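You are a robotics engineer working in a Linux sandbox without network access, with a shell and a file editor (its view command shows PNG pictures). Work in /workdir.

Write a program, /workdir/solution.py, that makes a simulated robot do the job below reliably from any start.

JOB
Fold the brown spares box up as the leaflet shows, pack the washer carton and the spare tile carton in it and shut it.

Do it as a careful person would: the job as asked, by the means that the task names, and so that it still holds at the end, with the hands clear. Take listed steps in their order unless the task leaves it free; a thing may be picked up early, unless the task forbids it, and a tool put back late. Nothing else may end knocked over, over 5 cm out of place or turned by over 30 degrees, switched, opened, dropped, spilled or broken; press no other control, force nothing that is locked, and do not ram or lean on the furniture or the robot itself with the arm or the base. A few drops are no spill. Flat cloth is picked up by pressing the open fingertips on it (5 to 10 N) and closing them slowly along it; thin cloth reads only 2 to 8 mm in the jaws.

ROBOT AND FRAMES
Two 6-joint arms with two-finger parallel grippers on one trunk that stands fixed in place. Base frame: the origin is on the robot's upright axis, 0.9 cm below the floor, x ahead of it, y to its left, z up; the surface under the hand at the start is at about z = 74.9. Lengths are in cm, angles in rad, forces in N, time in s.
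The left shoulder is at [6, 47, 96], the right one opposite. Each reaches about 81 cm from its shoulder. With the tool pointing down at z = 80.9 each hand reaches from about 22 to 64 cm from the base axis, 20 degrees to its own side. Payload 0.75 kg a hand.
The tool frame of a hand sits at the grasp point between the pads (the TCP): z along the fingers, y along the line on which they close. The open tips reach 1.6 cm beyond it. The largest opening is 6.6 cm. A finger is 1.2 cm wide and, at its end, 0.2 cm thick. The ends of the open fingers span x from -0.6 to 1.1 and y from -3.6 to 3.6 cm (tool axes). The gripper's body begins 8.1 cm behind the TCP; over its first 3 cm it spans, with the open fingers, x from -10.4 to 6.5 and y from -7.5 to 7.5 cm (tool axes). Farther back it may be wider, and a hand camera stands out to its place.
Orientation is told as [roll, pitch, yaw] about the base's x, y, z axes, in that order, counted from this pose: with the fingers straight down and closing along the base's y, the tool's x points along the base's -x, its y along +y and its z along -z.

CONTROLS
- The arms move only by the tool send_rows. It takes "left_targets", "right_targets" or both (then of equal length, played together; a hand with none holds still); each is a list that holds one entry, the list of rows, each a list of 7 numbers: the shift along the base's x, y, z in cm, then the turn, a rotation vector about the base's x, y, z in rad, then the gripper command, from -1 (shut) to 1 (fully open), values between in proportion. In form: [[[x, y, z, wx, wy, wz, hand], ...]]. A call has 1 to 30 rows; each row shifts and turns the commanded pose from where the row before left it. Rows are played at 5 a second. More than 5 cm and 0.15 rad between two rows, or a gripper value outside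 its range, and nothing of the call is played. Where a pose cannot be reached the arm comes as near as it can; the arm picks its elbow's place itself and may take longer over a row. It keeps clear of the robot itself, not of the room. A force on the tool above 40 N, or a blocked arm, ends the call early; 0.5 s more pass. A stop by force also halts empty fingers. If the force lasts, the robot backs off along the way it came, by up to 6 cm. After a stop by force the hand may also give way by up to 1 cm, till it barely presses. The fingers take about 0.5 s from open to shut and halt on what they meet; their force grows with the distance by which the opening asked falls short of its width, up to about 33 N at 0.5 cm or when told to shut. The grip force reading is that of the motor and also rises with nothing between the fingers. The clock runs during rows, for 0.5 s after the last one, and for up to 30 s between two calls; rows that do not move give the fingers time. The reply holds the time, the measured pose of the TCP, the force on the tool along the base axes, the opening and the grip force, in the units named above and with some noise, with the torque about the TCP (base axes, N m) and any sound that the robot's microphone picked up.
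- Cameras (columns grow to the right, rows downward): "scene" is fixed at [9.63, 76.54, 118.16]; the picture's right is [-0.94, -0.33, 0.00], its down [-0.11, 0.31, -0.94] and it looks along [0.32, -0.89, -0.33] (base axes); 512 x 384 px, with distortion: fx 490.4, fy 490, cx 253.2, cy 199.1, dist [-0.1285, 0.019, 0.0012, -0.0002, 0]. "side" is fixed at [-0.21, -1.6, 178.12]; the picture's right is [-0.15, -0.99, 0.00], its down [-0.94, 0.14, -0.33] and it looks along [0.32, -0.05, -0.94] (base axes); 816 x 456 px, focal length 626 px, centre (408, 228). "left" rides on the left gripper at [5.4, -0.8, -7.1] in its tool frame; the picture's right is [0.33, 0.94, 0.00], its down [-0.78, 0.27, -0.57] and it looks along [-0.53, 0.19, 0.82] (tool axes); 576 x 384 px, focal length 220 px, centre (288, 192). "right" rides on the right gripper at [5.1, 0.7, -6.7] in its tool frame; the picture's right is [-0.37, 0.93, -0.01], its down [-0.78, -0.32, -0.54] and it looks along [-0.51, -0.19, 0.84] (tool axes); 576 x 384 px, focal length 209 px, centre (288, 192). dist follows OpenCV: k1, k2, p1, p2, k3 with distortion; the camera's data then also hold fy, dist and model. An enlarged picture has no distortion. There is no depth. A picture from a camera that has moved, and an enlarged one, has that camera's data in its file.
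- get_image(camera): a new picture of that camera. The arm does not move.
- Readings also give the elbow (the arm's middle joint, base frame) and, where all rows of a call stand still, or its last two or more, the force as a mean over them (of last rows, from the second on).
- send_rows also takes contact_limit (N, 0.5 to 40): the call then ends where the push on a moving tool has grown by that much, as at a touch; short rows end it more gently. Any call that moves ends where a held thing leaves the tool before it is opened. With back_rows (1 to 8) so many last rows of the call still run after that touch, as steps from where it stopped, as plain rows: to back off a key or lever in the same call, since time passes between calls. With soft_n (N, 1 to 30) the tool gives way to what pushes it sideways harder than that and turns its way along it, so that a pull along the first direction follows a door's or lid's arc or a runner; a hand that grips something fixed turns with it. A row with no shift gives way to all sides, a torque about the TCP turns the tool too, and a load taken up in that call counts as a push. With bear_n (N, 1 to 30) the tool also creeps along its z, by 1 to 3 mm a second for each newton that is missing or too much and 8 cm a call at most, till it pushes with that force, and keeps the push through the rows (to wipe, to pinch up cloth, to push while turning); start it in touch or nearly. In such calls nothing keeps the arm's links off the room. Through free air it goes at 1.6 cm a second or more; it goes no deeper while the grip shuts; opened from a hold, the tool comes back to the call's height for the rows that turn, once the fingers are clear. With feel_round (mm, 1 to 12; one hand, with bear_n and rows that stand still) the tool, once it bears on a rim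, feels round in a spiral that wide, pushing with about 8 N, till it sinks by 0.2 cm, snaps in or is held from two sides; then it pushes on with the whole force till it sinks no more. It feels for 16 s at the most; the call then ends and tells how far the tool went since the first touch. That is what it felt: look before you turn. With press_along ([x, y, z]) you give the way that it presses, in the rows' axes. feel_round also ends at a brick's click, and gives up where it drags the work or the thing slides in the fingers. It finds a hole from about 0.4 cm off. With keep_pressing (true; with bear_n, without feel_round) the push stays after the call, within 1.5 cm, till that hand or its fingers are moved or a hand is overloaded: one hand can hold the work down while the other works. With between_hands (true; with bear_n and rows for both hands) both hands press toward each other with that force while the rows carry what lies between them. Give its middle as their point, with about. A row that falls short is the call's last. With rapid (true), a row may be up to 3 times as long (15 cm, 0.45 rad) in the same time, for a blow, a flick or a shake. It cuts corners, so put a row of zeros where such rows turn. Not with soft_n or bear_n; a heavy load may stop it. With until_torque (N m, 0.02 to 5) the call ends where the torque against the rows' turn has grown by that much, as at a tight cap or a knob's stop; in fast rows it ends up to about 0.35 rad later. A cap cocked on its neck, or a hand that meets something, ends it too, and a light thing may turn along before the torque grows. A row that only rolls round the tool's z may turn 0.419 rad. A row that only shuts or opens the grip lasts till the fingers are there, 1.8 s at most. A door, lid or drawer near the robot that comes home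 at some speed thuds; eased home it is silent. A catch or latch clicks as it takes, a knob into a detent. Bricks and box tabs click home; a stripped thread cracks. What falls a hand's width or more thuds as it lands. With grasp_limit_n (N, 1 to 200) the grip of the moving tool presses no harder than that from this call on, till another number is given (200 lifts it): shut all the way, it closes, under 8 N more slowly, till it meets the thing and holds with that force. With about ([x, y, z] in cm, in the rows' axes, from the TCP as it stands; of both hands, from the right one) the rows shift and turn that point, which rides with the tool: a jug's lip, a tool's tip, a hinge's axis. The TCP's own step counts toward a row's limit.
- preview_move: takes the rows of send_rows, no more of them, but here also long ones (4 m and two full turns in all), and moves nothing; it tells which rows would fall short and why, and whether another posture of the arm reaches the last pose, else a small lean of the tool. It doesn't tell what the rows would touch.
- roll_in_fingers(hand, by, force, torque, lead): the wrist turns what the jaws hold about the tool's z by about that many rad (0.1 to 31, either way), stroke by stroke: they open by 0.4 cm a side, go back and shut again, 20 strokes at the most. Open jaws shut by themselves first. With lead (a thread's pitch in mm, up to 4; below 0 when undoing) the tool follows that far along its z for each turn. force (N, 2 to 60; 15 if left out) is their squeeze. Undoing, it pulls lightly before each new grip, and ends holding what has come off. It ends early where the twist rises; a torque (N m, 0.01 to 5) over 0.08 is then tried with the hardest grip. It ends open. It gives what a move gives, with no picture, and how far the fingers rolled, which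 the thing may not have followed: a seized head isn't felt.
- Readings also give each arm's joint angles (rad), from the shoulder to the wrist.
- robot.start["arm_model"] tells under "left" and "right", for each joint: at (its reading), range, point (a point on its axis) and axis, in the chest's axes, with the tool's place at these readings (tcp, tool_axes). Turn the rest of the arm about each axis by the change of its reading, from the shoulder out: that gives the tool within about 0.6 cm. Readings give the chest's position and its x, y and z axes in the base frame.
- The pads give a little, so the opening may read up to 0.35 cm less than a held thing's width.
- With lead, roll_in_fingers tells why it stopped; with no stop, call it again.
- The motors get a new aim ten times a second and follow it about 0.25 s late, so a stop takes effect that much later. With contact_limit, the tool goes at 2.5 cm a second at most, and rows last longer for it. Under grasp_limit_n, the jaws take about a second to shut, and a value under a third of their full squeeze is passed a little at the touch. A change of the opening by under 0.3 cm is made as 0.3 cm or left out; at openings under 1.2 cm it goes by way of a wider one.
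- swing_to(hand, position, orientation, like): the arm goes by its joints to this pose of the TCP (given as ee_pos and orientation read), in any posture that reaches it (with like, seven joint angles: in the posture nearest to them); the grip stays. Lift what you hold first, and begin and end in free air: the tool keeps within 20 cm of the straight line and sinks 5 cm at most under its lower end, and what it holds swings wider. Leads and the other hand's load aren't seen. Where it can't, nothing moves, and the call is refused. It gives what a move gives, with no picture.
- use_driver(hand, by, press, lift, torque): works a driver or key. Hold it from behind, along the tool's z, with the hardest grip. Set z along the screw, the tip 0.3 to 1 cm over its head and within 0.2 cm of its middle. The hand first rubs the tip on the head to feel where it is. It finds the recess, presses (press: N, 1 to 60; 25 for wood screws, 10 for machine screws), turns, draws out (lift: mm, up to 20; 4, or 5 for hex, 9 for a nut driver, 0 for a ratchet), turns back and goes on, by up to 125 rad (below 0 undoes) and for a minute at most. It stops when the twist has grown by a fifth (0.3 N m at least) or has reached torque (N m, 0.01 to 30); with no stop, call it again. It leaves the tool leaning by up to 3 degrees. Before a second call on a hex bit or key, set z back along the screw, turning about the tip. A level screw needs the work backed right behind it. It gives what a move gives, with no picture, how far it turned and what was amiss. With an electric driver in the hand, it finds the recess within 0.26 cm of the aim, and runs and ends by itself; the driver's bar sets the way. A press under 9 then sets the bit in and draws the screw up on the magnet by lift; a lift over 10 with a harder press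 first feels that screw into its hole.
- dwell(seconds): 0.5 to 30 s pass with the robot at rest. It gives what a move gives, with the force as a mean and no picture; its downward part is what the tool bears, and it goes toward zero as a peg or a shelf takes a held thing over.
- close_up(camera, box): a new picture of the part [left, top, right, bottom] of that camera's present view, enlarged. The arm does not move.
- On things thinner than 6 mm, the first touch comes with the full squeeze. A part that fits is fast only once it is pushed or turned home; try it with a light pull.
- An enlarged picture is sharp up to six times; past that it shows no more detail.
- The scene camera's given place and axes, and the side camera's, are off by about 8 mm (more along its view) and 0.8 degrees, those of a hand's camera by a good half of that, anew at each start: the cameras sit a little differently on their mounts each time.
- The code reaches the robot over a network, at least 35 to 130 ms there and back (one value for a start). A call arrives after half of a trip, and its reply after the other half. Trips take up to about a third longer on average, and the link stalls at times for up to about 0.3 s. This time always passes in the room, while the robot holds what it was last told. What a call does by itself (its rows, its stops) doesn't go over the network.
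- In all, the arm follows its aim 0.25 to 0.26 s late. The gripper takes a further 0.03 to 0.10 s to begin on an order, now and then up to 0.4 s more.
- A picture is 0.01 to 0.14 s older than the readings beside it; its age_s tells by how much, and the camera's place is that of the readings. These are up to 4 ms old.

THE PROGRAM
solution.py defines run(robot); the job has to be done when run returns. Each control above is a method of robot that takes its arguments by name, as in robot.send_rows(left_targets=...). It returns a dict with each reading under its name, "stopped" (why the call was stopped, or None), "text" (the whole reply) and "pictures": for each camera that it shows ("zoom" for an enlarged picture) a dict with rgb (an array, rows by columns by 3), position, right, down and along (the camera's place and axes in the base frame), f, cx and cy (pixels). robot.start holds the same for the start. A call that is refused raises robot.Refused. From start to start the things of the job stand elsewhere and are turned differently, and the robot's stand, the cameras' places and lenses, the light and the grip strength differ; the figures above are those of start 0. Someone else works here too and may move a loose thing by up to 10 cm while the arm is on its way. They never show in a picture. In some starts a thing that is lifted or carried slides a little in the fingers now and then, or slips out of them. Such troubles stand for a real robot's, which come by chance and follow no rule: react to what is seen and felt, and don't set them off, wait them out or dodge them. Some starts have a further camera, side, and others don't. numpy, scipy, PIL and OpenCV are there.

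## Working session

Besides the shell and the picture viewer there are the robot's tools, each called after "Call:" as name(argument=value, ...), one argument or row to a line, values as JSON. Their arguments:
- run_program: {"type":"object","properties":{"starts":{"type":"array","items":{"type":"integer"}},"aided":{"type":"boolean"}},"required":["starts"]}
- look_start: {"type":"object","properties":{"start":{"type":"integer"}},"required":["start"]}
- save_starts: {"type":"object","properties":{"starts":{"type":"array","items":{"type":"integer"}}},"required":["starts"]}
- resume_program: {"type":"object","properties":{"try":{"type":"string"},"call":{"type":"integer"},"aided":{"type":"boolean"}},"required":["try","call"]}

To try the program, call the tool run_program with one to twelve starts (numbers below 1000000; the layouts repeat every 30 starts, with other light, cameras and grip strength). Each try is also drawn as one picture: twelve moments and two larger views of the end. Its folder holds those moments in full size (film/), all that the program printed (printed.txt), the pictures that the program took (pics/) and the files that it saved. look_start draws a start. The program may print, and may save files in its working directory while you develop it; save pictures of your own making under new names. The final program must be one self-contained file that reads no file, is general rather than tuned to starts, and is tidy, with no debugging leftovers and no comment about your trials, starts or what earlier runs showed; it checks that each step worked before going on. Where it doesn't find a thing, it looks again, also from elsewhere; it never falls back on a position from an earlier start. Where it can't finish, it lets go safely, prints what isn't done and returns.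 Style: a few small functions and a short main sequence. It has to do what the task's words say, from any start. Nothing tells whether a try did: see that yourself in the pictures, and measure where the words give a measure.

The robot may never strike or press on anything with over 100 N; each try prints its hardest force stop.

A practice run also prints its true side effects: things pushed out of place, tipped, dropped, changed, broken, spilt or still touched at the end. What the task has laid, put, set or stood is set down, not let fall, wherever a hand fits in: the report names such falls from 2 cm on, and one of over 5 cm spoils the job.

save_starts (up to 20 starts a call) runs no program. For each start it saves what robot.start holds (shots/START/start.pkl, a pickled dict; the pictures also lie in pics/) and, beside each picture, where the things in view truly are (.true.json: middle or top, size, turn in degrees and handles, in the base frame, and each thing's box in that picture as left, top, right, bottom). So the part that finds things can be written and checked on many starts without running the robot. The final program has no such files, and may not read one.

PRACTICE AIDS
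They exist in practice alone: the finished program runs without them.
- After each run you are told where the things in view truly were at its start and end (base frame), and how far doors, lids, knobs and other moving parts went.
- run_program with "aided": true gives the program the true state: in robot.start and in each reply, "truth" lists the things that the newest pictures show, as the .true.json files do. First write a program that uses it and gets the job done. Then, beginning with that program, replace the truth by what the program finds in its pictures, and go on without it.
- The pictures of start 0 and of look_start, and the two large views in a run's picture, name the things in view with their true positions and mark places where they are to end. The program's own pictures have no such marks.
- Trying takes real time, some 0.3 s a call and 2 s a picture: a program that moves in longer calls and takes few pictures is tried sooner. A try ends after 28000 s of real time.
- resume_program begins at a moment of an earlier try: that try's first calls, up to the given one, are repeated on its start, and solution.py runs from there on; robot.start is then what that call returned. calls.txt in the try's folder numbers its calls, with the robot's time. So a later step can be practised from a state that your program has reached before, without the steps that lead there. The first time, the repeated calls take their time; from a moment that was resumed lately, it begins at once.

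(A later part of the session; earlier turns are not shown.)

Call:
run_program(
  starts=[92,96,97,101,102,103,104,107,108,111,113,114],
  aided=true,
)

```text
start 92: the program ran to its end; ended at 2596 s after 1057 calls; force stops 1, the hardest at 40 N; side effects: none; picture: runs/087_start92/film.png
truly, at the start (base frame, cm): brown spares box middle [34.3, -8.6, 73.9], turned -88.0 degrees; washer carton middle [44.2, 11.6, 74.8], turned 114.0 degrees; brown spares box inside top [34.5, -8.6, 74.1], turned -88.0 degrees; spare tile carton middle [40.5, 23.1, 74.7], turned -27.0 degrees; leaflet middle [60.2, 31.9, 87.0], turned -77.0 degrees; brown spares box front wall middle [25.4, -9.0, 73.9], turned to -0.0 degrees (shut 90.0, open 0.0); brown spares box wall top middle [22.8, -9.1, 73.9], turned to -0.0 degrees (shut 90.0, open 0.0); brown spares box inner wall middle [20.2, -9.2, 73.9], turned to -0.0 degrees (shut 90.0, open 0.0); brown spares box left front ear middle [24.7, 0.9, 73.9], turned to -0.0 degrees (shut 90.0, open 0.0); brown spares box left side middle [33.9, 1.3, 73.9], turned to -0.0 degrees (shut 90.0, open 0.0); brown spares box right front ear middle [25.5, -18.9, 73.9], turned to -0.0 degrees (shut 90.0, open 0.0); brown spares box right side middle [34.7, -18.5, 73.9], turned to 0.0 degrees (shut 90.0, open 0.0); brown spares box back wall middle [43.2, -8.2, 73.9], turned to -0.0 degrees (shut 90.0, open 0.0); brown spares box left back ear middle [42.7, 1.7, 73.9], turned to 0.0 degrees (shut 90.0, open 0.0); brown spares box right back ear middle [43.6, -18.1, 73.9], turned to 0.0 degrees (shut 90.0, open 0.0); brown spares box lid middle [51.6, -7.8, 73.9], turned to -0.0 degrees (shut 90.0, open 0.0)
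truly, at the end (base frame, cm): brown spares box middle [36.1, 4.3, 73.9], turned -179.0 degrees; washer carton middle [39.1, 4.0, 75.1], turned 88.0 degrees; brown spares box inside top [36.1, 4.1, 74.1], turned -179.0 degrees; spare tile carton middle [32.9, 3.5, 75.0], turned -89.0 degrees; yellow float middle [37.5, -41.9, 75.3], turned -88.0 degrees; valve housing middle [45.9, -38.4, 77.1], turned -81.0 degrees; seal ring middle [42.6, -51.0, 74.2], turned -76.0 degrees; ring weight middle [48.3, -48.7, 74.4], turned -117.0 degrees; plunger tube middle [56.9, -42.4, 77.9], turned -23.0 degrees; leaflet middle [60.2, 31.9, 87.0], turned -77.0 degrees; brown spares box wall top middle [36.0, 10.6, 78.5], turned to 79.3 degrees (shut 90.0, open 0.0); brown spares box right front ear middle [31.2, 10.5, 76.2], turned to 89.6 degrees (shut 90.0, open 0.0); brown spares box front wall middle [36.0, 11.0, 76.2], turned to 89.5 degrees (shut 90.0, open 0.0); brown spares box inner wall middle [36.0, 10.3, 76.3], turned to 99.7 degrees (shut 90.0, open 0.0); brown spares box lid flap middle [36.0, 9.8, 76.1], turned to 84.9 degrees (shut 90.0, open 0.0); brown spares box left front ear middle [40.8, 10.7, 76.2], turned to 89.6 degrees (shut 90.0, open 0.0)
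truly, parts that move: brown spares box front wall turns from 90 (shut) to 0 (open) degrees: -0 at the start, -0 to 91 on the way, 89.5 at the end; brown spares box wall top turns from 90 (shut) to 0 (open) degrees: -0 at the start, -0 to 92.5 on the way, 79.3 at the end; brown spares box inner wall turns from 90 (shut) to 0 (open) degrees: -0 at the start, -0 to 110.2 on the way, 99.7 at the end; brown spares box left front ear turns from 90 (shut) to 0 (open) degrees: -0 at the start, -8 to 141.5 on the way, 89.6 at the end; brown spares box left side turns from 90 (shut) to 0 (open) degrees: -0 at the start, -0 to 138.2 on the way, 89.6 at the end; brown spares box right front ear turns from 90 (shut) to 0 (open) degrees: -0 at the start, -0 to 140.9 on the way, 89.6 at the end; brown spares box right side turns from 90 (shut) to 0 (open) degrees: 0 at the start, 0 to 131 on the way, 89.6 at the end; brown spares box back wall turns from 90 (shut) to 0 (open) degrees: -0 at the start, -1.7 to 90.5 on the way, 87.5 at the end

start 96: the program ran to its end; ended at 1931 s after 777 calls; force stops 0; side effects: none; picture: runs/087_start96/film.png
truly, at the start (base frame, cm): brown spares box middle [37.2, -13.5, 75.1], turned -87.0 degrees; washer carton middle [30.1, 13.2, 75.9], turned -129.0 degrees; brown spares box inside top [37.3, -13.4, 75.2], turned -87.0 degrees; spare tile carton middle [44.1, 23.0, 75.8], turned 88.0 degrees; brown spares box left side middle [36.6, -3.5, 75.1], turned to -0.0 degrees (shut 90.0, open 0.0); brown spares box front wall middle [28.2, -13.9, 75.1], turned to -0.0 degrees (shut 90.0, open 0.0); brown spares box left front ear middle [27.4, -4.1, 75.1], turned to -0.0 degrees (shut 90.0, open 0.0); brown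 spares box wall top middle [25.7, -14.1, 75.1], turned to -0.0 degrees (shut 90.0, open 0.0); brown spares box inner wall middle [23.1, -14.2, 75.1], turned to 0.0 degrees (shut 90.0, open 0.0); brown spares box back wall middle [46.1, -13.0, 75.1], turned to -0.0 degrees (shut 90.0, open 0.0); brown spares box left back ear middle [45.5, -3.1, 75.1], turned to 0.0 degrees (shut 90.0, open 0.0); brown spares box right side middle [37.7, -23.4, 75.1], turned to -0.0 degrees (shut 90.0, open 0.0); brown spares box right front ear middle [28.6, -23.8, 75.1], turned to -0.0 degrees (shut 90.0, open 0.0); brown spares box right back ear middle [46.6, -22.8, 75.1], turned to 0.0 degrees (shut 90.0, open 0.0); valve housing middle [41.9, -30.8, 78.0], turned -81.0 degrees; brown spares box lid middle [54.5, -12.5, 75.1], turned to -0.0 degrees (shut 90.0, open 0.0)
truly, at the end (base frame, cm): brown spares box middle [35.6, 4.5, 75.1], turned 180.0 degrees; washer carton middle [32.3, 4.0, 76.2], turned -90.0 degrees; spare tile carton middle [38.6, 4.1, 76.1], turned 90.0 degrees; yellow float middle [28.0, -35.4, 76.4], turned -80.0 degrees; valve housing middle [42.2, -31.2, 78.0], turned -81.0 degrees; seal ring middle [33.7, -43.4, 75.3], turned -65.0 degrees; ring weight middle [42.6, -49.2, 75.5], turned -78.0 degrees; plunger tube middle [50.9, -42.3, 79.0], turned -142.0 degrees; brown spares box wall top middle [35.6, 10.9, 79.6], turned to 81.3 degrees (shut 90.0, open 0.0); valve base middle [41.2, -62.4, 78.7], turned -77.0 degrees; brown spares box right front ear middle [30.8, 10.9, 77.3], turned to 89.6 degrees (shut 90.0, open 0.0); brown spares box front wall middle [35.6, 11.2, 77.3], turned to 89.4 degrees (shut 90.0, open 0.0); brown spares box inner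 wall middle [35.6, 10.5, 77.4], turned to 97.7 degrees (shut 90.0, open 0.0); brown spares box lid flap middle [35.6, 10.1, 77.5], turned to 85.5 degrees (shut 90.0, open 0.0); brown spares box left front ear middle [40.4, 10.9, 77.3], turned to 89.6 degrees (shut 90.0, open 0.0); leaflet middle [64.8, 27.4, 88.2], turned -86.0 degrees
truly, parts that move: brown spares box left side turns from 90 (shut) to 0 (open) degrees: -0 at the start, -0 to 138.7 on the way, 89.4 at the end; brown spares box front wall turns from 90 (shut) to 0 (open) degrees: -0 at the start, -0 to 91 on the way, 89.4 at the end; brown spares box left front ear turns from 90 (shut) to 0 (open) degrees: -0 at the start, -9 to 138.7 on the way, 89.6 at the end; brown spares box wall top turns from 90 (shut) to 0 (open) degrees: -0 at the start, -0 to 97.6 on the way, 81.3 at the end; brown spares box inner wall turns from 90 (shut) to 0 (open) degrees: 0 at the start, 0 to 100 on the way, 97.7 at the end; brown spares box back wall turns from 90 (shut) to 0 (open) degrees: -0 at the start, -1.7 to 90.6 on the way, 87.3 at the end; brown spares box left back ear turns from 90 (shut) to 0 (open) degrees: 0 at the start, -8.9 to 138.4 on the way, 89.5 at the end; brown spares box right side turns from 90 (shut) to 0 (open) degrees: -0 at the start, -0 to 130.5 on the way, 89.4 at the end

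start 97: the program ran to its end; ended at 1971 s after 750 calls; force stops 0; side effects: none; picture: runs/087_start97/film.png
truly, at the start (base frame, cm): brown spares box middle [35.4, -13.6, 73.5], turned -100.0 degrees; washer carton middle [32.5, 9.5, 74.3], turned -172.0 degrees; brown spares box inside top [35.6, -13.7, 73.7], turned -100.0 degrees; spare tile carton middle [49.6, 8.1, 74.3], turned -94.0 degrees; brown spares box left front ear middle [28.2, -2.2, 73.5], turned to -0.0 degrees (shut 90.0, open 0.0); brown spares box left side middle [37.2, -3.9, 73.5], turned to -0.0 degrees (shut 90.0, open 0.0); brown spares box right side middle [33.6, -23.4, 73.5], turned to 0.0 degrees (shut 90.0, open 0.0); brown spares box front wall middle [26.6, -12.0, 73.5], turned to -0.0 degrees (shut 90.0, open 0.0); brown spares box right front ear middle [24.6, -21.7, 73.5], turned to -0.0 degrees (shut 90.0, open 0.0); brown spares box wall top middle [24.1, -11.6, 73.5], turned to -0.0 degrees (shut 90.0, open 0.0); brown spares box inner wall middle [21.6, -11.1, 73.5], turned to -0.0 degrees (shut 90.0, open 0.0); brown spares box back wall middle [44.2, -15.2, 73.5], turned to -0.0 degrees (shut 90.0, open 0.0); brown spares box right back ear middle [42.4, -24.9, 73.5], turned to 0.0 degrees (shut 90.0, open 0.0); brown spares box left back ear middle [45.9, -5.5, 73.5], turned to 0.0 degrees (shut 90.0, open 0.0); brown spares box lid middle [52.5, -16.7, 73.5], turned to -0.0 degrees (shut 90.0, open 0.0); brown spares box right lid wing middle [51.1, -25.5, 73.5], turned to 0.0 degrees (shut 90.0, open 0.0)
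truly, at the end (base frame, cm): brown spares box middle [36.0, 3.9, 73.5], turned -180.0 degrees; washer carton middle [33.1, 3.9, 74.6], turned -89.0 degrees; brown spares box inside top [36.0, 3.7, 73.7], turned -180.0 degrees; spare tile carton middle [38.8, 3.3, 74.6], turned -89.0 degrees; valve housing middle [43.0, -42.2, 76.6], turned -117.0 degrees; yellow float middle [34.7, -45.9, 74.8], turned -56.0 degrees; seal ring middle [33.1, -55.2, 73.8], turned -82.0 degrees; plunger tube middle [51.1, -49.5, 77.4], turned -94.0 degrees; ring weight middle [47.2, -54.6, 74.0], turned -58.0 degrees; brown spares box wall top middle [36.0, 10.2, 78.1], turned to 81.5 degrees (shut 90.0, open 0.0); brown spares box right front ear middle [31.2, 10.2, 75.8], turned to 89.6 degrees (shut 90.0, open 0.0); brown spares box front wall middle [36.0, 10.6, 75.8], turned to 89.4 degrees (shut 90.0, open 0.0); brown spares box inner wall middle [36.0, 9.9, 75.9], turned to 97.5 degrees (shut 90.0, open 0.0); brown spares box lid flap middle [36.0, 9.4, 75.7], turned to 84.6 degrees (shut 90.0, open 0.0); brown spares box left front ear middle [40.8, 10.2, 75.8], turned to 89.6 degrees (shut 90.0, open 0.0); brown spares box lid middle [36.0, 3.2, 77.8], turned to 95.0 degrees (shut 90.0, open 0.0)
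truly, parts that move: brown spares box left front ear turns from 90 (shut) to 0 (open) degrees: -0 at the start, -12.1 to 139.6 on the way, 89.6 at the end; brown spares box left side turns from 90 (shut) to 0 (open) degrees: -0 at the start, -0 to 140.1 on the way, 89.6 at the end; brown spares box right side turns from 90 (shut) to 0 (open) degrees: 0 at the start, 0 to 135.2 on the way, 89.9 at the end; brown spares box front wall turns from 90 (shut) to 0 (open) degrees: -0 at the start, -0 to 91.1 on the way, 89.4 at the end; brown spares box right front ear turns from 90 (shut) to 0 (open) degrees: -0 at the start, -1.8 to 145.6 on the way, 89.6 at the end; brown spares box wall top turns from 90 (shut) to 0 (open) degrees: -0 at the start, -0 to 97.3 on the way, 81.5 at the end; brown spares box inner wall turns from 90 (shut) to 0 (open) degrees: -0 at the start, -0 to 102 on the way, 97.5 at the end; brown spares box back wall turns from 90 (shut) to 0 (open) degrees: -0 at the start, -2.6 to 90.6 on the way, 87.4 at the end

start 101: the program ran to its end; ended at 2639 s after 918 calls; force stops 2, the hardest at 40 N; side effects: none; picture: runs/087_start101/film.png
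truly, at the start (base frame, cm): brown spares box middle [36.8, -7.2, 74.1], turned -114.0 degrees; washer carton middle [36.9, 13.8, 74.9], turned -116.0 degrees; brown spares box inside top [36.9, -7.3, 74.3], turned -114.0 degrees; spare tile carton middle [48.3, 8.0, 74.9], turned -40.0 degrees; brown spares box right back ear middle [40.9, -19.8, 74.1], turned to 0.0 degrees (shut 90.0, open 0.0); brown spares box right side middle [32.8, -16.3, 74.1], turned to -0.0 degrees (shut 90.0, open 0.0); brown spares box back wall middle [45.0, -10.8, 74.1], turned to -0.0 degrees (shut 90.0, open 0.0); brown spares box right lid wing middle [49.3, -22.4, 74.1], turned to 0.0 degrees (shut 90.0, open 0.0); brown spares box right front ear middle [24.4, -12.6, 74.1], turned to -0.0 degrees (shut 90.0, open 0.0); brown spares box lid middle [52.7, -14.1, 74.1], turned to -0.0 degrees (shut 90.0, open 0.0); brown spares box front wall middle [28.6, -3.6, 74.1], turned to -0.0 degrees (shut 90.0, open 0.0); brown spares box left front ear middle [32.3, 5.6, 74.1], turned to -0.0 degrees (shut 90.0, open 0.0); brown spares box wall top middle [26.2, -2.6, 74.1], turned to -0.0 degrees (shut 90.0, open 0.0); brown spares box left side middle [40.7, 1.9, 74.1], turned to -0.0 degrees (shut 90.0, open 0.0); brown spares box left back ear middle [48.9, -1.7, 74.1], turned to 0.0 degrees (shut 90.0, open 0.0); brown spares box inner wall middle [23.9, -1.5, 74.1], turned to -0.0 degrees (shut 90.0, open 0.0)
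truly, at the end (base frame, cm): brown spares box middle [36.3, 0.4, 74.1], turned 178.0 degrees; washer carton middle [34.4, 28.3, 74.9], turned -103.0 degrees; brown spares box inside top [36.3, 0.2, 74.3], turned 178.0 degrees; spare tile carton middle [41.8, 26.6, 74.9], turned -28.0 degrees; valve housing middle [36.6, -42.1, 77.1], turned -149.0 degrees; yellow float middle [29.0, -44.4, 75.4], turned -106.0 degrees; brown spares box lid flap middle [35.4, -24.8, 76.0], turned to -1.4 degrees (shut 90.0, open 0.0); seal ring middle [38.8, -53.2, 74.4], turned -58.0 degrees; brown spares box right lid wing middle [26.8, -16.8, 75.3], turned to 1.3 degrees (shut 90.0, open 0.0); brown spares box lid middle [35.7, -16.9, 75.3], turned to -2.1 degrees (shut 90.0, open 0.0); plunger tube middle [53.6, -50.2, 78.0], turned -63.0 degrees; brown spares box left lid wing middle [44.6, -17.5, 75.3], turned to 0.2 degrees (shut 90.0, open 0.0); brown spares box inner wall middle [36.7, 12.0, 76.6], turned to 69.5 degrees (shut 90.0, open 0.0); brown spares box wall top middle [36.7, 11.9, 74.3], turned to 23.4 degrees (shut 90.0, open 0.0); brown spares box right front ear middle [31.2, 7.2, 76.9], turned to 83.8 degrees (shut 90.0, open 0.0); brown spares box front wall middle [36.6, 9.3, 74.2], turned to 0.0 degrees (shut 90.0, open 0.0)
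truly, parts that move: brown spares box right back ear turns from 90 (shut) to 0 (open) degrees: 0 at the start, 0 to 144.5 on the way, 85.9 at the end; brown spares box right side turns from 90 (shut) to 0 (open) degrees: -0 at the start, -0 to 133 on the way, 78.4 at the end; brown spares box back wall turns from 90 (shut) to 0 (open) degrees: -0 at the start, -1 to 29.2 on the way, 7.3 at the end; brown spares box right lid wing turns from 90 (shut) to 0 (open) degrees: 0 at the start, 0 to 9.2 on the way, 1.3 at the end; brown spares box right front ear turns from 90 (shut) to 0 (open) degrees: -0 at the start, -0 to 141.2 on the way, 83.8 at the end; brown spares box lid turns from 90 (shut) to 0 (open) degrees: -0 at the start, -3.2 to 4.8 on the way, -2.1 at the end; brown spares box front wall turns from 90 (shut) to 0 (open) degrees: -0 at the start, -22.7 to 91.2 on the way, 0 at the end; brown spares box left front ear turns from 90 (shut) to 0 (open) degrees: -0 at the start, -12.2 to 139.3 on the way, 78.7 at the end

start 102: the program ran to its end; ended at 2038 s after 786 calls; force stops 0; side effects: none; picture: runs/087_start102/film.png
truly, at the start (base frame, cm): brown spares box middle [36.9, -17.5, 73.9], turned -91.0 degrees; washer carton middle [34.4, 8.1, 74.7], turned -7.0 degrees; brown spares box inside top [37.0, -17.5, 74.1], turned -91.0 degrees; spare tile carton middle [45.4, 2.8, 74.7], turned -123.0 degrees; brown spares box right side middle [36.7, -27.5, 73.9], turned to -0.0 degrees (shut 90.0, open 0.0); brown spares box right front ear middle [27.6, -27.3, 73.9], turned to -0.0 degrees (shut 90.0, open 0.0); brown spares box right back ear middle [45.6, -27.5, 73.9], turned to 0.0 degrees (shut 90.0, open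 0.0); valve housing middle [40.1, -50.5, 77.1], turned -66.0 degrees; brown spares box front wall middle [27.9, -17.4, 73.9], turned to -0.0 degrees (shut 90.0, open 0.0); brown spares box left front ear middle [27.8, -7.5, 73.9], turned to -0.0 degrees (shut 90.0, open 0.0); brown spares box back wall middle [45.8, -17.7, 73.9], turned to -0.0 degrees (shut 90.0, open 0.0); brown spares box wall top middle [25.3, -17.4, 73.9], turned to -0.0 degrees (shut 90.0, open 0.0); brown spares box left side middle [37.0, -7.6, 73.9], turned to -0.0 degrees (shut 90.0, open 0.0); plunger tube middle [50.7, -47.0, 77.9], turned -50.0 degrees; brown spares box inner wall middle [22.8, -17.4, 73.9], turned to -0.0 degrees (shut 90.0, open 0.0); yellow float middle [27.4, -49.6, 75.4], turned -97.0 degrees
truly, at the end (base frame, cm): brown spares box middle [36.1, 4.2, 73.9], turned -180.0 degrees; washer carton middle [33.1, 4.0, 75.0], turned 92.0 degrees; brown spares box inside top [36.1, 4.0, 74.1], turned -180.0 degrees; spare tile carton middle [38.9, 3.9, 75.0], turned -88.0 degrees; yellow float middle [27.4, -49.6, 75.4], turned -97.0 degrees; valve housing middle [40.1, -50.5, 77.1], turned -66.0 degrees; plunger tube middle [50.7, -47.0, 77.9], turned -50.0 degrees; brown spares box wall top middle [36.1, 10.6, 78.5], turned to 82.9 degrees (shut 90.0, open 0.0); seal ring middle [32.7, -62.0, 74.2], turned -85.0 degrees; brown spares box right front ear middle [31.3, 10.5, 76.2], turned to 89.6 degrees (shut 90.0, open 0.0); brown spares box front wall middle [36.1, 10.9, 76.2], turned to 89.4 degrees (shut 90.0, open 0.0); brown spares box inner wall middle [36.1, 10.2, 76.3], turned to 96.2 degrees (shut 90.0, open 0.0); ring weight middle [46.9, -58.7, 74.4],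 turned -87.0 degrees; brown spares box lid flap middle [36.1, 9.7, 76.2], turned to 84.9 degrees (shut 90.0, open 0.0); brown spares box left front ear middle [40.9, 10.6, 76.2], turned to 89.6 degrees (shut 90.0, open 0.0); brown spares box lid middle [36.1, 3.5, 78.2], turned to 94.7 degrees (shut 90.0, open 0.0)
truly, parts that move: brown spares box right side turns from 90 (shut) to 0 (open) degrees: -0 at the start, -0 to 136.4 on the way, 89.7 at the end; brown spares box right front ear turns from 90 (shut) to 0 (open) degrees: -0 at the start, -4.1 to 141.2 on the way, 89.6 at the end; brown spares box right back ear turns from 90 (shut) to 0 (open) degrees: 0 at the start, -4.1 to 143.7 on the way, 89.4 at the end; brown spares box front wall turns from 90 (shut) to 0 (open) degrees: -0 at the start, -0 to 91 on the way, 89.4 at the end; brown spares box left front ear turns from 90 (shut) to 0 (open) degrees: -0 at the start, -0.4 to 140.6 on the way, 89.6 at the end; brown spares box back wall turns from 90 (shut) to 0 (open) degrees: -0 at the start, -2.1 to 90.6 on the way, 87.4 at the end; brown spares box wall top turns from 90 (shut) to 0 (open) degrees: -0 at the start, -0 to 97.9 on the way, 82.9 at the end; brown spares box left side turns from 90 (shut) to 0 (open) degrees: -0 at the start, -0 to 134.3 on the way, 89.5 at the end

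start 103: the program ran to its end; ended at 1888 s after 723 calls; force stops 0; side effects: none; picture: runs/087_start103/film.png
truly, at the start (base frame, cm): brown spares box middle [37.5, -13.4, 73.9], turned -87.0 degrees; washer carton middle [36.4, 19.3, 74.6], turned -67.0 degrees; brown spares box inside top [37.7, -13.4, 74.0], turned -87.0 degrees; spare tile carton middle [39.8, 5.4, 74.6], turned 147.0 degrees; valve housing middle [45.7, -38.7, 76.8], turned -46.0 degrees; brown spares box right side middle [38.1, -23.3, 73.9], turned to -0.0 degrees (shut 90.0, open 0.0); brown spares box right back ear middle [46.9, -22.8, 73.9], turned to 0.0 degrees (shut 90.0, open 0.0); brown spares box left side middle [37.0, -3.5, 73.9], turned to -0.0 degrees (shut 90.0, open 0.0); brown spares box left back ear middle [45.8, -3.0, 73.9], turned to 0.0 degrees (shut 90.0, open 0.0); brown spares box right front ear middle [28.9, -23.8, 73.9], turned to -0.0 degrees (shut 90.0, open 0.0); yellow float middle [31.3, -37.1, 75.2], turned -68.0 degrees; brown spares box back wall middle [46.4, -12.9, 73.9], turned to -0.0 degrees (shut 90.0, open 0.0); brown spares box left front ear middle [27.8, -4.0, 73.9], turned to -0.0 degrees (shut 90.0, open 0.0); leaflet middle [66.1, 27.0, 87.0], turned -89.0 degrees; brown spares box right lid wing middle [55.6, -21.3, 73.9], turned to 0.0 degrees (shut 90.0, open 0.0); brown spares box front wall middle [28.6, -13.9, 73.9], turned to -0.0 degrees (shut 90.0, open 0.0)
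truly, at the end (base frame, cm): brown spares box middle [35.9, 3.7, 73.9], turned -179.0 degrees; washer carton middle [39.1, 3.2, 74.9], turned -87.0 degrees; brown spares box inside top [35.9, 3.6, 74.0], turned -179.0 degrees; spare tile carton middle [33.1, 2.8, 74.9], turned 93.0 degrees; yellow float middle [31.3, -37.1, 75.2], turned -68.0 degrees; valve housing middle [45.7, -38.7, 76.8], turned -46.0 degrees; ring weight middle [41.8, -47.6, 74.3], turned -36.0 degrees; seal ring middle [31.4, -55.7, 74.2], turned -35.0 degrees; plunger tube middle [50.7, -47.2, 78.0], turned -102.0 degrees; brown spares box wall top middle [35.8, 10.1, 78.4], turned to 82.2 degrees (shut 90.0, open 0.0); brown spares box right front ear middle [31.0, 10.0, 76.1], turned to 89.6 degrees (shut 90.0, open 0.0); brown spares box front wall middle [35.8, 10.4, 76.1], turned to 89.4 degrees (shut 90.0, open 0.0); brown spares box inner wall middle [35.8, 9.7, 76.2], turned to 96.8 degrees (shut 90.0, open 0.0); valve base middle [45.9, -61.3, 77.5], turned -67.0 degrees; brown spares box lid flap middle [35.8, 9.2, 76.0], turned to 84.6 degrees (shut 90.0, open 0.0); brown spares box left front ear middle [40.6, 10.2, 76.1], turned to 89.6 degrees (shut 90.0, open 0.0)
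truly, parts that move: brown spares box right side turns from 90 (shut) to 0 (open) degrees: -0 at the start, -0 to 135.1 on the way, 89.6 at the end; brown spares box right back ear turns from 90 (shut) to 0 (open) degrees: 0 at the start, -1.7 to 143.7 on the way, 89.6 at the end; brown spares box left side turns from 90 (shut) to 0 (open) degrees: -0 at the start, -0 to 143.7 on the way, 89.6 at the end; brown spares box left back ear turns from 90 (shut) to 0 (open) degrees: 0 at the start, -21.4 to 140 on the way, 89.5 at the end; brown spares box right front ear turns from 90 (shut) to 0 (open) degrees: -0 at the start, -1.7 to 145.7 on the way, 89.6 at the end; brown spares box back wall turns from 90 (shut) to 0 (open) degrees: -0 at the start, -0.8 to 90.6 on the way, 87.4 at the end; brown spares box left front ear turns from 90 (shut) to 0 (open) degrees: -0 at the start, -21.4 to 140.9 on the way, 89.6 at the end; brown spares box right lid wing turns from 90 (shut) to 0 (open) degrees: 0 at the start, -0.1 to 155.8 on the way, 92.3 at the end

start 104: the program ran to its end; ended at 1978 s after 750 calls; force stops 0; side effects: none; picture: runs/087_start104/film.png
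truly, at the start (base frame, cm): brown spares box middle [39.4, -20.9, 74.0], turned -81.0 degrees; washer carton middle [30.4, -1.8, 74.8], turned 164.0 degrees; brown spares box inside top [39.5, -20.8, 74.1], turned -81.0 degrees; spare tile carton middle [44.9, 0.9, 74.8], turned 53.0 degrees; brown spares box right side middle [40.9, -30.7, 74.0], turned to -0.0 degrees (shut 90.0, open 0.0); brown spares box right front ear middle [31.8, -32.1, 74.0], turned to -0.0 degrees (shut 90.0, open 0.0); brown spares box front wall middle [30.5, -22.3, 74.0], turned to -0.0 degrees (shut 90.0, open 0.0); brown spares box wall top middle [28.0, -22.7, 74.0], turned to -0.0 degrees (shut 90.0, open 0.0); brown spares box inner wall middle [25.5, -23.1, 74.0], turned to 0.0 degrees (shut 90.0, open 0.0); brown spares box right back ear middle [49.7, -29.3, 74.0], turned to 0.0 degrees (shut 90.0, open 0.0); brown spares box back wall middle [48.2, -19.5, 74.0], turned to -0.0 degrees (shut 90.0, open 0.0); yellow float middle [31.8, -44.7, 75.3], turned -89.0 degrees; brown spares box left side middle [37.8, -11.1, 74.0], turned to -0.0 degrees (shut 90.0, open 0.0); valve housing middle [41.1, -47.3, 76.9], turned -91.0 degrees; brown spares box left front ear middle [28.8, -12.5, 74.0], turned to -0.0 degrees (shut 90.0, open 0.0); brown spares box left back ear middle [46.6, -9.7, 74.0], turned to 0.0 degrees (shut 90.0, open 0.0)
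truly, at the end (base frame, cm): brown spares box middle [35.1, 4.3, 74.0], turned 178.0 degrees; washer carton middle [32.0, 3.9, 75.1], turned -96.0 degrees; brown spares box inside top [35.1, 4.1, 74.1], turned 178.0 degrees; spare tile carton middle [38.0, 3.6, 75.1], turned 83.0 degrees; yellow float middle [31.8, -44.7, 75.3], turned -89.0 degrees; valve housing middle [41.1, -47.3, 76.9], turned -91.0 degrees; ring weight middle [43.4, -58.1, 74.5], turned -108.0 degrees; brown spares box wall top middle [35.2, 10.6, 78.5], turned to 81.3 degrees (shut 90.0, open 0.0); brown spares box right front ear middle [30.5, 10.7, 76.2], turned to 89.6 degrees (shut 90.0, open 0.0); plunger tube middle [55.2, -50.8, 77.9], turned -67.0 degrees; brown spares box front wall middle [35.3, 10.9, 76.2], turned to 89.4 degrees (shut 90.0, open 0.0); brown spares box inner wall middle [35.2, 10.2, 76.4], turned to 97.6 degrees (shut 90.0, open 0.0); brown spares box lid flap middle [35.2, 9.8, 76.0], turned to 84.0 degrees (shut 90.0, open 0.0); brown spares box left front ear middle [40.1, 10.5, 76.2], turned to 89.6 degrees (shut 90.0, open 0.0); seal ring middle [35.5, -65.1, 74.2], turned -95.0 degrees; brown spares box lid middle [35.1, 3.6, 78.2], turned to 95.6 degrees (shut 90.0, open 0.0)
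truly, parts that move: brown spares box right side turns from 90 (shut) to 0 (open) degrees: -0 at the start, -0 to 134.1 on the way, 90 at the end; brown spares box right front ear turns from 90 (shut) to 0 (open) degrees: -0 at the start, -0 to 144.5 on the way, 89.6 at the end; brown spares box front wall turns from 90 (shut) to 0 (open) degrees: -0 at the start, -0 to 91.1 on the way, 89.4 at the end; brown spares box wall top turns from 90 (shut) to 0 (open) degrees: -0 at the start, -0 to 97.6 on the way, 81.3 at the end; brown spares box inner wall turns from 90 (shut) to 0 (open) degrees: 0 at the start, 0 to 102.5 on the way, 97.6 at the end; brown spares box right back ear turns from 90 (shut) to 0 (open) degrees: 0 at the start, 0 to 143.6 on the way, 89.4 at the end; brown spares box back wall turns from 90 (shut) to 0 (open) degrees: -0 at the start, -2.5 to 90.6 on the way, 87.4 at the end; brown spares box left side turns from 90 (shut) to 0 (open) degrees: -0 at the start, -0 to 140.5 on the way, 89.8 at the end

start 107: the program ran to its end; ended at 1890 s after 732 calls; force stops 0; side effects: none; picture: runs/087_start107/film.png
truly, at the start (base frame, cm): brown spares box middle [36.7, -11.7, 74.0], turned -93.0 degrees; washer carton middle [33.0, 19.5, 74.9], turned 7.0 degrees; brown spares box inside top [36.9, -11.8, 74.2], turned -93.0 degrees; spare tile carton middle [48.4, 7.5, 74.8], turned 31.0 degrees; brown spares box front wall middle [27.8, -11.3, 74.0], turned to -0.0 degrees (shut 90.0, open 0.0); brown spares box left front ear middle [28.0, -1.4, 74.0], turned to -0.0 degrees (shut 90.0, open 0.0); brown spares box left side middle [37.2, -1.8, 74.0], turned to -0.0 degrees (shut 90.0, open 0.0); brown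 spares box wall top middle [25.2, -11.2, 74.0], turned to -0.0 degrees (shut 90.0, open 0.0); brown spares box right side middle [36.3, -21.7, 74.0], turned to -0.0 degrees (shut 90.0, open 0.0); brown spares box inner wall middle [22.7, -11.1, 74.0], turned to -0.0 degrees (shut 90.0, open 0.0); brown spares box right front ear middle [27.1, -21.2, 74.0], turned to -0.0 degrees (shut 90.0, open 0.0); brown spares box back wall middle [45.6, -12.2, 74.0], turned to -0.0 degrees (shut 90.0, open 0.0); brown spares box left back ear middle [46.1, -2.3, 74.0], turned to 0.0 degrees (shut 90.0, open 0.0); brown spares box right back ear middle [45.1, -22.1, 74.0], turned to 0.0 degrees (shut 90.0, open 0.0); brown spares box lid middle [54.0, -12.6, 74.0], turned to -0.0 degrees (shut 90.0, open 0.0); brown spares box right lid wing middle [53.9, -21.5, 74.0], turned to 0.0 degrees (shut 90.0, open 0.0)
truly, at the end (base frame, cm): brown spares box middle [35.4, 4.9, 74.0], turned -180.0 degrees; washer carton middle [38.9, 4.8, 75.2], turned 92.0 degrees; brown spares box inside top [35.4, 4.7, 74.2], turned -180.0 degrees; spare tile carton middle [32.3, 4.3, 75.1], turned 90.0 degrees; yellow float middle [36.7, -38.1, 75.3], turned -42.0 degrees; valve housing middle [44.6, -37.7, 77.2], turned -87.0 degrees; seal ring middle [32.7, -54.3, 74.3], turned -83.0 degrees; plunger tube middle [54.0, -38.0, 78.3], turned -56.0 degrees; ring weight middle [50.2, -47.3, 74.5], turned -71.0 degrees; brown spares box wall top middle [35.3, 11.3, 78.6], turned to 81.3 degrees (shut 90.0, open 0.0); brown spares box right front ear middle [30.5, 11.2, 76.3], turned to 89.6 degrees (shut 90.0, open 0.0); brown spares box front wall middle [35.3, 11.6, 76.3], turned to 89.4 degrees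 (shut 90.0, open 0.0); brown spares box inner wall middle [35.3, 10.9, 76.4], turned to 97.7 degrees (shut 90.0, open 0.0); brown spares box lid flap middle [35.3, 10.4, 76.4], turned to 85.5 degrees (shut 90.0, open 0.0); brown spares box left front ear middle [40.2, 11.3, 76.3], turned to 89.6 degrees (shut 90.0, open 0.0); brown spares box lid middle [35.4, 4.2, 78.4], turned to 94.1 degrees (shut 90.0, open 0.0)
truly, parts that move: brown spares box front wall turns from 90 (shut) to 0 (open) degrees: -0 at the start, -0 to 90.8 on the way, 89.4 at the end; brown spares box left front ear turns from 90 (shut) to 0 (open) degrees: -0 at the start, -11.9 to 140.9 on the way, 89.6 at the end; brown spares box left side turns from 90 (shut) to 0 (open) degrees: -0 at the start, -0 to 140.1 on the way, 89.4 at the end; brown spares box wall top turns from 90 (shut) to 0 (open) degrees: -0 at the start, -0 to 98.1 on the way, 81.3 at the end; brown spares box right side turns from 90 (shut) to 0 (open) degrees: -0 at the start, -0 to 134.4 on the way, 89.4 at the end; brown spares box inner wall turns from 90 (shut) to 0 (open) degrees: -0 at the start, -0 to 109.6 on the way, 97.7 at the end; brown spares box right front ear turns from 90 (shut) to 0 (open) degrees: -0 at the start, -0.5 to 142.8 on the way, 89.6 at the end; brown spares box back wall turns from 90 (shut) to 0 (open) degrees: -0 at the start, -1 to 90.6 on the way, 87.3 at the end

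start 108: the program ran to its end; ended at 2090 s after 737 calls; force stops 1, the hardest at 41 N; side effects: none; picture: runs/087_start108/film.png
truly, at the start (base frame, cm): brown spares box middle [37.8, -28.6, 74.6], turned -98.0 degrees; washer carton middle [38.8, -7.8, 75.5], turned -7.0 degrees; brown spares box inside top [38.0, -28.6, 74.8], turned -98.0 degrees; spare tile carton middle [45.4, 0.6, 75.4], turned -99.0 degrees; valve housing middle [31.7, -57.1, 77.9], turned -120.0 degrees; yellow float middle [22.8, -50.5, 75.9], turned -159.0 degrees; brown spares box right side middle [36.4, -38.4, 74.6], turned to -0.0 degrees (shut 90.0, open 0.0); brown spares box right front ear middle [27.3, -37.1, 74.6], turned to -0.0 degrees (shut 90.0, open 0.0); plunger tube middle [41.9, -59.8, 78.6], turned -106.0 degrees; brown spares box left front ear middle [30.1, -17.5, 74.6], turned to -0.0 degrees (shut 90.0, open 0.0); brown spares box right back ear middle [45.2, -39.7, 74.6], turned to 0.0 degrees (shut 90.0, open 0.0); brown spares box left side middle [39.2, -18.8, 74.6], turned to -0.0 degrees (shut 90.0, open 0.0); brown spares box front wall middle [29.0, -27.3, 74.6], turned to -0.0 degrees (shut 90.0, open 0.0); ring weight middle [34.9, -64.9, 75.1], turned -146.0 degrees; brown spares box wall top middle [26.4, -27.0, 74.6], turned to -0.0 degrees (shut 90.0, open 0.0); brown spares box left back ear middle [48.0, -20.1, 74.6], turned to 0.0 degrees (shut 90.0, open 0.0)
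truly, at the end (base frame, cm): brown spares box middle [37.6, 0.2, 74.6], turned 177.0 degrees; washer carton middle [44.3, 27.3, 75.5], turned 28.0 degrees; brown spares box inside top [37.6, 0.1, 74.8], turned 177.0 degrees; spare tile carton middle [35.6, 28.0, 75.4], turned -82.0 degrees; brown spares box lid flap middle [36.2, -25.0, 75.9], turned to -0.5 degrees (shut 90.0, open 0.0); yellow float middle [22.8, -50.5, 75.9], turned -159.0 degrees; valve housing middle [31.7, -57.1, 77.9], turned -120.0 degrees; brown spares box right lid wing middle [27.8, -16.8, 75.5], turned to 4.2 degrees (shut 90.0, open 0.0); brown spares box lid middle [36.6, -17.0, 75.4], turned to -1.0 degrees (shut 90.0, open 0.0); plunger tube middle [41.9, -59.8, 78.6], turned -106.0 degrees; brown spares box inner wall middle [38.2, 10.4, 80.4], turned to 23.7 degrees (shut 90.0, open 0.0); brown spares box left lid wing middle [45.5, -17.8, 75.4], turned to 0.1 degrees (shut 90.0, open 0.0); brown spares box wall top middle [38.2, 10.4, 77.9], turned to 27.0 degrees (shut 90.0, open 0.0); ring weight middle [34.9, -64.9, 75.1], turned -146.0 degrees; seal ring middle [26.1, -65.6, 74.9], turned -79.0 degrees; brown spares box right front ear middle [32.7, 7.0, 77.4], turned to 86.5 degrees (shut 90.0, open 0.0)
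truly, parts that move: brown spares box right side turns from 90 (shut) to 0 (open) degrees: -0 at the start, -0 to 132.1 on the way, 78.1 at the end; brown spares box right front ear turns from 90 (shut) to 0 (open) degrees: -0 at the start, -0 to 145.6 on the way, 86.5 at the end; brown spares box left front ear turns from 90 (shut) to 0 (open) degrees: -0 at the start, -0.7 to 139.5 on the way, 81 at the end; brown spares box right back ear turns from 90 (shut) to 0 (open) degrees: 0 at the start, 0 to 146.3 on the way, 86.9 at the end; brown spares box left side turns from 90 (shut) to 0 (open) degrees: -0 at the start, -0 to 134.5 on the way, 77.5 at the end; brown spares box front wall turns from 90 (shut) to 0 (open) degrees: -0 at the start, -0 to 91.2 on the way, 41 at the end; brown spares box wall top turns from 90 (shut) to 0 (open) degrees: -0 at the start, -0 to 96.7 on the way, 27 at the end; brown spares box left back ear turns from 90 (shut) to 0 (open) degrees: 0 at the start, -0.7 to 141.9 on the way, 83.6 at the end

start 111: the program ran to its end; ended at 2004 s after 750 calls; force stops 0; side effects: none; picture: runs/087_start111/film.png
truly, at the start (base frame, cm): brown spares box middle [37.3, -16.8, 74.5], turned -103.0 degrees; washer carton middle [33.0, 2.8, 75.3], turned -32.0 degrees; brown spares box inside top [37.4, -16.8, 74.6], turned -103.0 degrees; spare tile carton middle [39.9, 9.1, 75.3], turned 89.0 degrees; brown spares box right side middle [35.1, -26.4, 74.5], turned to -0.0 degrees (shut 90.0, open 0.0); brown spares box right back ear middle [43.7, -28.4, 74.5], turned to 0.0 degrees (shut 90.0, open 0.0); brown spares box right front ear middle [26.1, -24.4, 74.5], turned to -0.0 degrees (shut 90.0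, open 0.0); valve housing middle [32.6, -43.7, 77.8], turned -78.0 degrees; brown spares box back wall middle [46.0, -18.7, 74.5], turned to -0.0 degrees (shut 90.0, open 0.0); brown spares box left front ear middle [30.5, -5.1, 74.5], turned to -0.0 degrees (shut 90.0, open 0.0); brown spares box front wall middle [28.5, -14.8, 74.5], turned to -0.0 degrees (shut 90.0, open 0.0); plunger tube middle [42.3, -46.1, 78.7], turned -106.0 degrees; brown spares box right lid wing middle [52.4, -29.3, 74.5], turned to 0.0 degrees (shut 90.0, open 0.0); brown spares box wall top middle [26.0, -14.2, 74.5], turned to -0.0 degrees (shut 90.0, open 0.0); brown spares box left side middle [39.5, -7.1, 74.5], turned to -0.0 degrees (shut 90.0, open 0.0); brown spares box lid middle [54.2, -20.6, 74.5], turned to -0.0 degrees (shut 90.0, open 0.0)
truly, at the end (base frame, cm): brown spares box middle [35.6, 4.0, 74.5], turned -179.0 degrees; washer carton middle [38.6, 3.1, 75.6], turned -93.0 degrees; brown spares box inside top [35.6, 3.9, 74.6], turned -179.0 degrees; spare tile carton middle [32.5, 3.5, 75.6], turned 95.0 degrees; valve housing middle [32.6, -43.7, 77.8], turned -78.0 degrees; plunger tube middle [42.3, -46.1, 78.7], turned -106.0 degrees; yellow float middle [22.4, -45.8, 75.8], turned -68.0 degrees; ring weight middle [30.3, -54.9, 75.0], turned -114.0 degrees; seal ring middle [17.6, -56.9, 74.8], turned -54.0 degrees; brown spares box wall top middle [35.4, 10.4, 79.1], turned to 81.7 degrees (shut 90.0, open 0.0); brown spares box right front ear middle [30.6, 10.3, 76.8], turned to 89.6 degrees (shut 90.0, open 0.0); brown spares box front wall middle [35.4, 10.7, 76.8], turned to 89.4 degrees (shut 90.0, open 0.0); brown spares box inner wall middle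 [35.5, 10.0, 76.9], turned to 97.3 degrees (shut 90.0, open 0.0); brown spares box lid flap middle [35.5, 9.6, 76.8], turned to 85.0 degrees (shut 90.0, open 0.0); brown spares box left front ear middle [40.3, 10.5, 76.8], turned to 89.6 degrees (shut 90.0, open 0.0); leaflet middle [55.5, -61.1, 87.6], turned -98.0 degrees
truly, parts that move: brown spares box right side turns from 90 (shut) to 0 (open) degrees: -0 at the start, -0 to 134.6 on the way, 89.5 at the end; brown spares box right back ear turns from 90 (shut) to 0 (open) degrees: 0 at the start, -0.7 to 145.2 on the way, 89.5 at the end; brown spares box right front ear turns from 90 (shut) to 0 (open) degrees: -0 at the start, -0.8 to 143.5 on the way, 89.6 at the end; brown spares box back wall turns from 90 (shut) to 0 (open) degrees: -0 at the start, -1.6 to 90.5 on the way, 87.3 at the end; brown spares box left front ear turns from 90 (shut) to 0 (open) degrees: -0 at the start, -6.8 to 138.7 on the way, 89.6 at the end; brown spares box front wall turns from 90 (shut) to 0 (open) degrees: -0 at the start, -0 to 91 on the way, 89.4 at the end; brown spares box right lid wing turns from 90 (shut) to 0 (open) degrees: 0 at the start, -0.6 to 154.6 on the way, 91.3 at the end; brown spares box wall top turns from 90 (shut) to 0 (open) degrees: -0 at the start, -0 to 96.6 on the way, 81.7 at the end

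start 113: the program ran to its end; ended at 1829 s after 710 calls; force stops 0; side effects: none; picture: runs/087_start113/film.png
truly, at the start (base frame, cm): brown spares box middle [41.5, -15.0, 74.1], turned -103.0 degrees; washer carton middle [34.0, 4.2, 74.8], turned -101.0 degrees; brown spares box inside top [41.6, -15.1, 74.2], turned -103.0 degrees; spare tile carton middle [47.9, 9.8, 74.9], turned -121.0 degrees; brown spares box right side middle [39.3, -24.7, 74.1], turned to -0.0 degrees (shut 90.0, open 0.0); brown spares box front wall middle [32.8, -13.0, 74.1], turned to -0.0 degrees (shut 90.0, open 0.0); brown spares box right front ear middle [30.3, -22.6, 74.1], turned to -0.0 degrees (shut 90.0, open 0.0); brown spares box wall top middle [30.3, -12.5, 74.1], turned to -0.0 degrees (shut 90.0, open 0.0); brown spares box inner wall middle [27.8, -11.9, 74.1], turned to 0.0 degrees (shut 90.0, open 0.0); brown spares box right back ear middle [47.9, -26.7, 74.1], turned to 0.0 degrees (shut 90.0, open 0.0); brown spares box back wall middle [50.2, -17.0, 74.1], turned to -0.0 degrees (shut 90.0, open 0.0); brown spares box left side middle [43.7, -5.4, 74.1], turned to -0.0 degrees (shut 90.0, open 0.0); brown spares box left front ear middle [34.7, -3.3, 74.1], turned to -0.0 degrees (shut 90.0, open 0.0); brown spares box left back ear middle [52.3, -7.4, 74.1], turned to 0.0 degrees (shut 90.0, open 0.0); brown spares box lid middle [58.4, -18.9, 74.1], turned to -0.0 degrees (shut 90.0, open 0.0); brown spares box right lid wing middle [56.6, -27.6, 74.1], turned to 0.0 degrees (shut 90.0, open 0.0)
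truly, at the end (base frame, cm): brown spares box middle [34.6, 4.8, 74.1], turned -179.0 degrees; washer carton middle [37.8, 4.3, 75.1], turned -88.0 degrees; brown spares box inside top [34.6, 4.6, 74.2], turned -179.0 degrees; spare tile carton middle [31.5, 4.5, 75.2], turned -90.0 degrees; yellow float middle [33.5, -46.6, 75.3], turned -103.0 degrees; valve housing middle [45.9, -49.2, 77.3], turned -113.0 degrees; plunger tube middle [50.9, -43.0, 78.5], turned -85.0 degrees; brown spares box wall top middle [34.5, 11.1, 78.6], turned to 80.4 degrees (shut 90.0, open 0.0); seal ring middle [37.6, -59.9, 74.3], turned -43.0 degrees; brown spares box right front ear middle [29.7, 11.0, 76.3], turned to 89.6 degrees (shut 90.0, open 0.0); brown spares box front wall middle [34.5, 11.4, 76.3], turned to 89.4 degrees (shut 90.0, open 0.0); brown spares box inner wall middle [34.5, 10.7, 76.5], turned to 98.5 degrees (shut 90.0, open 0.0); brown spares box lid flap middle [34.5, 10.3, 76.2], turned to 84.5 degrees (shut 90.0, open 0.0); brown spares box left front ear middle [39.3, 11.2, 76.3], turned to 89.6 degrees (shut 90.0, open 0.0); ring weight middle [52.5, -52.2, 74.5], turned -87.0 degrees; brown spares box lid middle [34.6, 4.1, 78.3], turned to 95.2 degrees (shut 90.0, open 0.0)
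truly, parts that move: brown spares box right side turns from 90 (shut) to 0 (open) degrees: -0 at the start, -0 to 134.3 on the way, 89.7 at the end; brown spares box front wall turns from 90 (shut) to 0 (open) degrees: -0 at the start, -0 to 91.1 on the way, 89.4 at the end; brown spares box right front ear turns from 90 (shut) to 0 (open) degrees: -0 at the start, -0.3 to 145.6 on the way, 89.6 at the end; brown spares box wall top turns from 90 (shut) to 0 (open) degrees: -0 at the start, -0 to 96.2 on the way, 80.4 at the end; brown spares box inner wall turns from 90 (shut) to 0 (open) degrees: 0 at the start, 0 to 109.9 on the way, 98.5 at the end; brown spares box right back ear turns from 90 (shut) to 0 (open) degrees: 0 at the start, -0.3 to 145.7 on the way, 89.6 at the end; brown spares box back wall turns from 90 (shut) to 0 (open) degrees: -0 at the start, -2.2 to 90.6 on the way, 87.4 at the end; brown spares box left side turns from 90 (shut) to 0 (open) degrees: -0 at the start, -0 to 140.1 on the way, 89.7 at the end

start 114: the program ran to its end; ended at 2545 s after 859 calls; force stops 1, the hardest at 40 N; side effects: none; picture: runs/087_start114/film.png
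truly, at the start (base frame, cm): brown spares box middle [32.3, -18.2, 74.6], turned -96.0 degrees; washer carton middle [42.5, 11.5, 75.5], turned -108.0 degrees; brown spares box inside top [32.5, -18.3, 74.8], turned -96.0 degrees; spare tile carton middle [42.1, -0.2, 75.4], turned 1.0 degrees; brown spares box left side middle [33.4, -8.4, 74.6], turned to 0.0 degrees (shut 90.0, open 0.0); brown spares box left back ear middle [42.2, -9.4, 74.6], turned to 0.0 degrees (shut 90.0, open 0.0); brown spares box left front ear middle [24.3, -7.4, 74.6], turned to -0.0 degrees (shut 90.0, open 0.0); valve housing middle [36.8, -45.6, 77.8], turned -134.0 degrees; plunger tube middle [43.3, -51.9, 78.9], turned -140.0 degrees; brown spares box right back ear middle [40.1, -29.1, 74.6], turned to 0.0 degrees (shut 90.0, open 0.0); brown spares box right lid wing middle [48.8, -29.0, 74.6], turned to 0.0 degrees (shut 90.0, open 0.0); brown spares box left lid wing middle [50.8, -11.4, 74.6], turned to 0.0 degrees (shut 90.0, open 0.0); brown spares box front wall middle [23.5, -17.3, 74.6], turned to -0.0 degrees (shut 90.0, open 0.0); brown spares box back wall middle [41.2, -19.2, 74.6], turned to -0.0 degrees (shut 90.0, open 0.0); brown spares box right side middle [31.2, -28.1, 74.6], turned to -0.0 degrees (shut 90.0, open 0.0); leaflet middle [61.8, -58.7, 87.7], turned -99.0 degrees
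truly, at the end (base frame, cm): brown spares box middle [35.0, 0.1, 74.6], turned 177.0 degrees; washer carton middle [34.8, 27.9, 75.5], turned -98.0 degrees; brown spares box inside top [35.0, 0.0, 74.8], turned 177.0 degrees; spare tile carton middle [42.4, 26.5, 75.4], turned 23.0 degrees; valve housing middle [36.8, -45.6, 77.8], turned -134.0 degrees; yellow float middle [26.1, -50.0, 76.0], turned -145.0 degrees; brown spares box lid flap middle [33.8, -25.1, 74.6], turned to 0.0 degrees (shut 90.0, open 0.0); plunger tube middle [43.3, -51.9, 78.9], turned -140.0 degrees; ring weight middle [39.1, -57.7, 75.1], turned -136.0 degrees; brown spares box lid middle [34.2, -17.2, 74.6], turned to 0.0 degrees (shut 90.0, open 0.0); brown spares box right lid wing middle [25.3, -17.0, 74.7], turned to 0.9 degrees (shut 90.0, open 0.0); brown spares box inner wall middle [35.6, 11.3, 78.4], turned to 52.5 degrees (shut 90.0, open 0.0); brown spares box left lid wing middle [43.1, -17.9, 74.6], turned to 0.2 degrees (shut 90.0, open 0.0); brown spares box wall top middle [35.6, 11.4, 75.9], turned to 33.4 degrees (shut 90.0, open 0.0); seal ring middle [26.8, -64.3, 74.9], turned -117.0 degrees; brown spares box right front ear middle [30.1, 7.2, 77.3], turned to 79.3 degrees (shut 90.0, open 0.0)
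truly, parts that move: brown spares box left side turns from 90 (shut) to 0 (open) degrees: 0 at the start, 0 to 138.1 on the way, 66.2 at the end; brown spares box left back ear turns from 90 (shut) to 0 (open) degrees: 0 at the start, -7.7 to 140.4 on the way, 82.7 at the end; brown spares box left front ear turns from 90 (shut) to 0 (open) degrees: -0 at the start, -7.7 to 138.7 on the way, 81.4 at the end; brown spares box right back ear turns from 90 (shut) to 0 (open) degrees: 0 at the start, -2.6 to 142.3 on the way, 84.3 at the end; brown spares box right lid wing turns from 90 (shut) to 0 (open) degrees: 0 at the start, 0 to 2.6 on the way, 0.9 at the end; brown spares box left lid wing turns from 90 (shut) to 0 (open) degrees: 0 at the start, 0 to 0.2 on the way, 0.2 at the end; brown spares box front wall turns from 90 (shut) to 0 (open) degrees: -0 at the start, -0 to 91.2 on the way, 13.4 at the end; brown spares box back wall turns from 90 (shut) to 0 (open) degrees: -0 at the start, -0.6 to 12.2 on the way, -0.1 at the end
```

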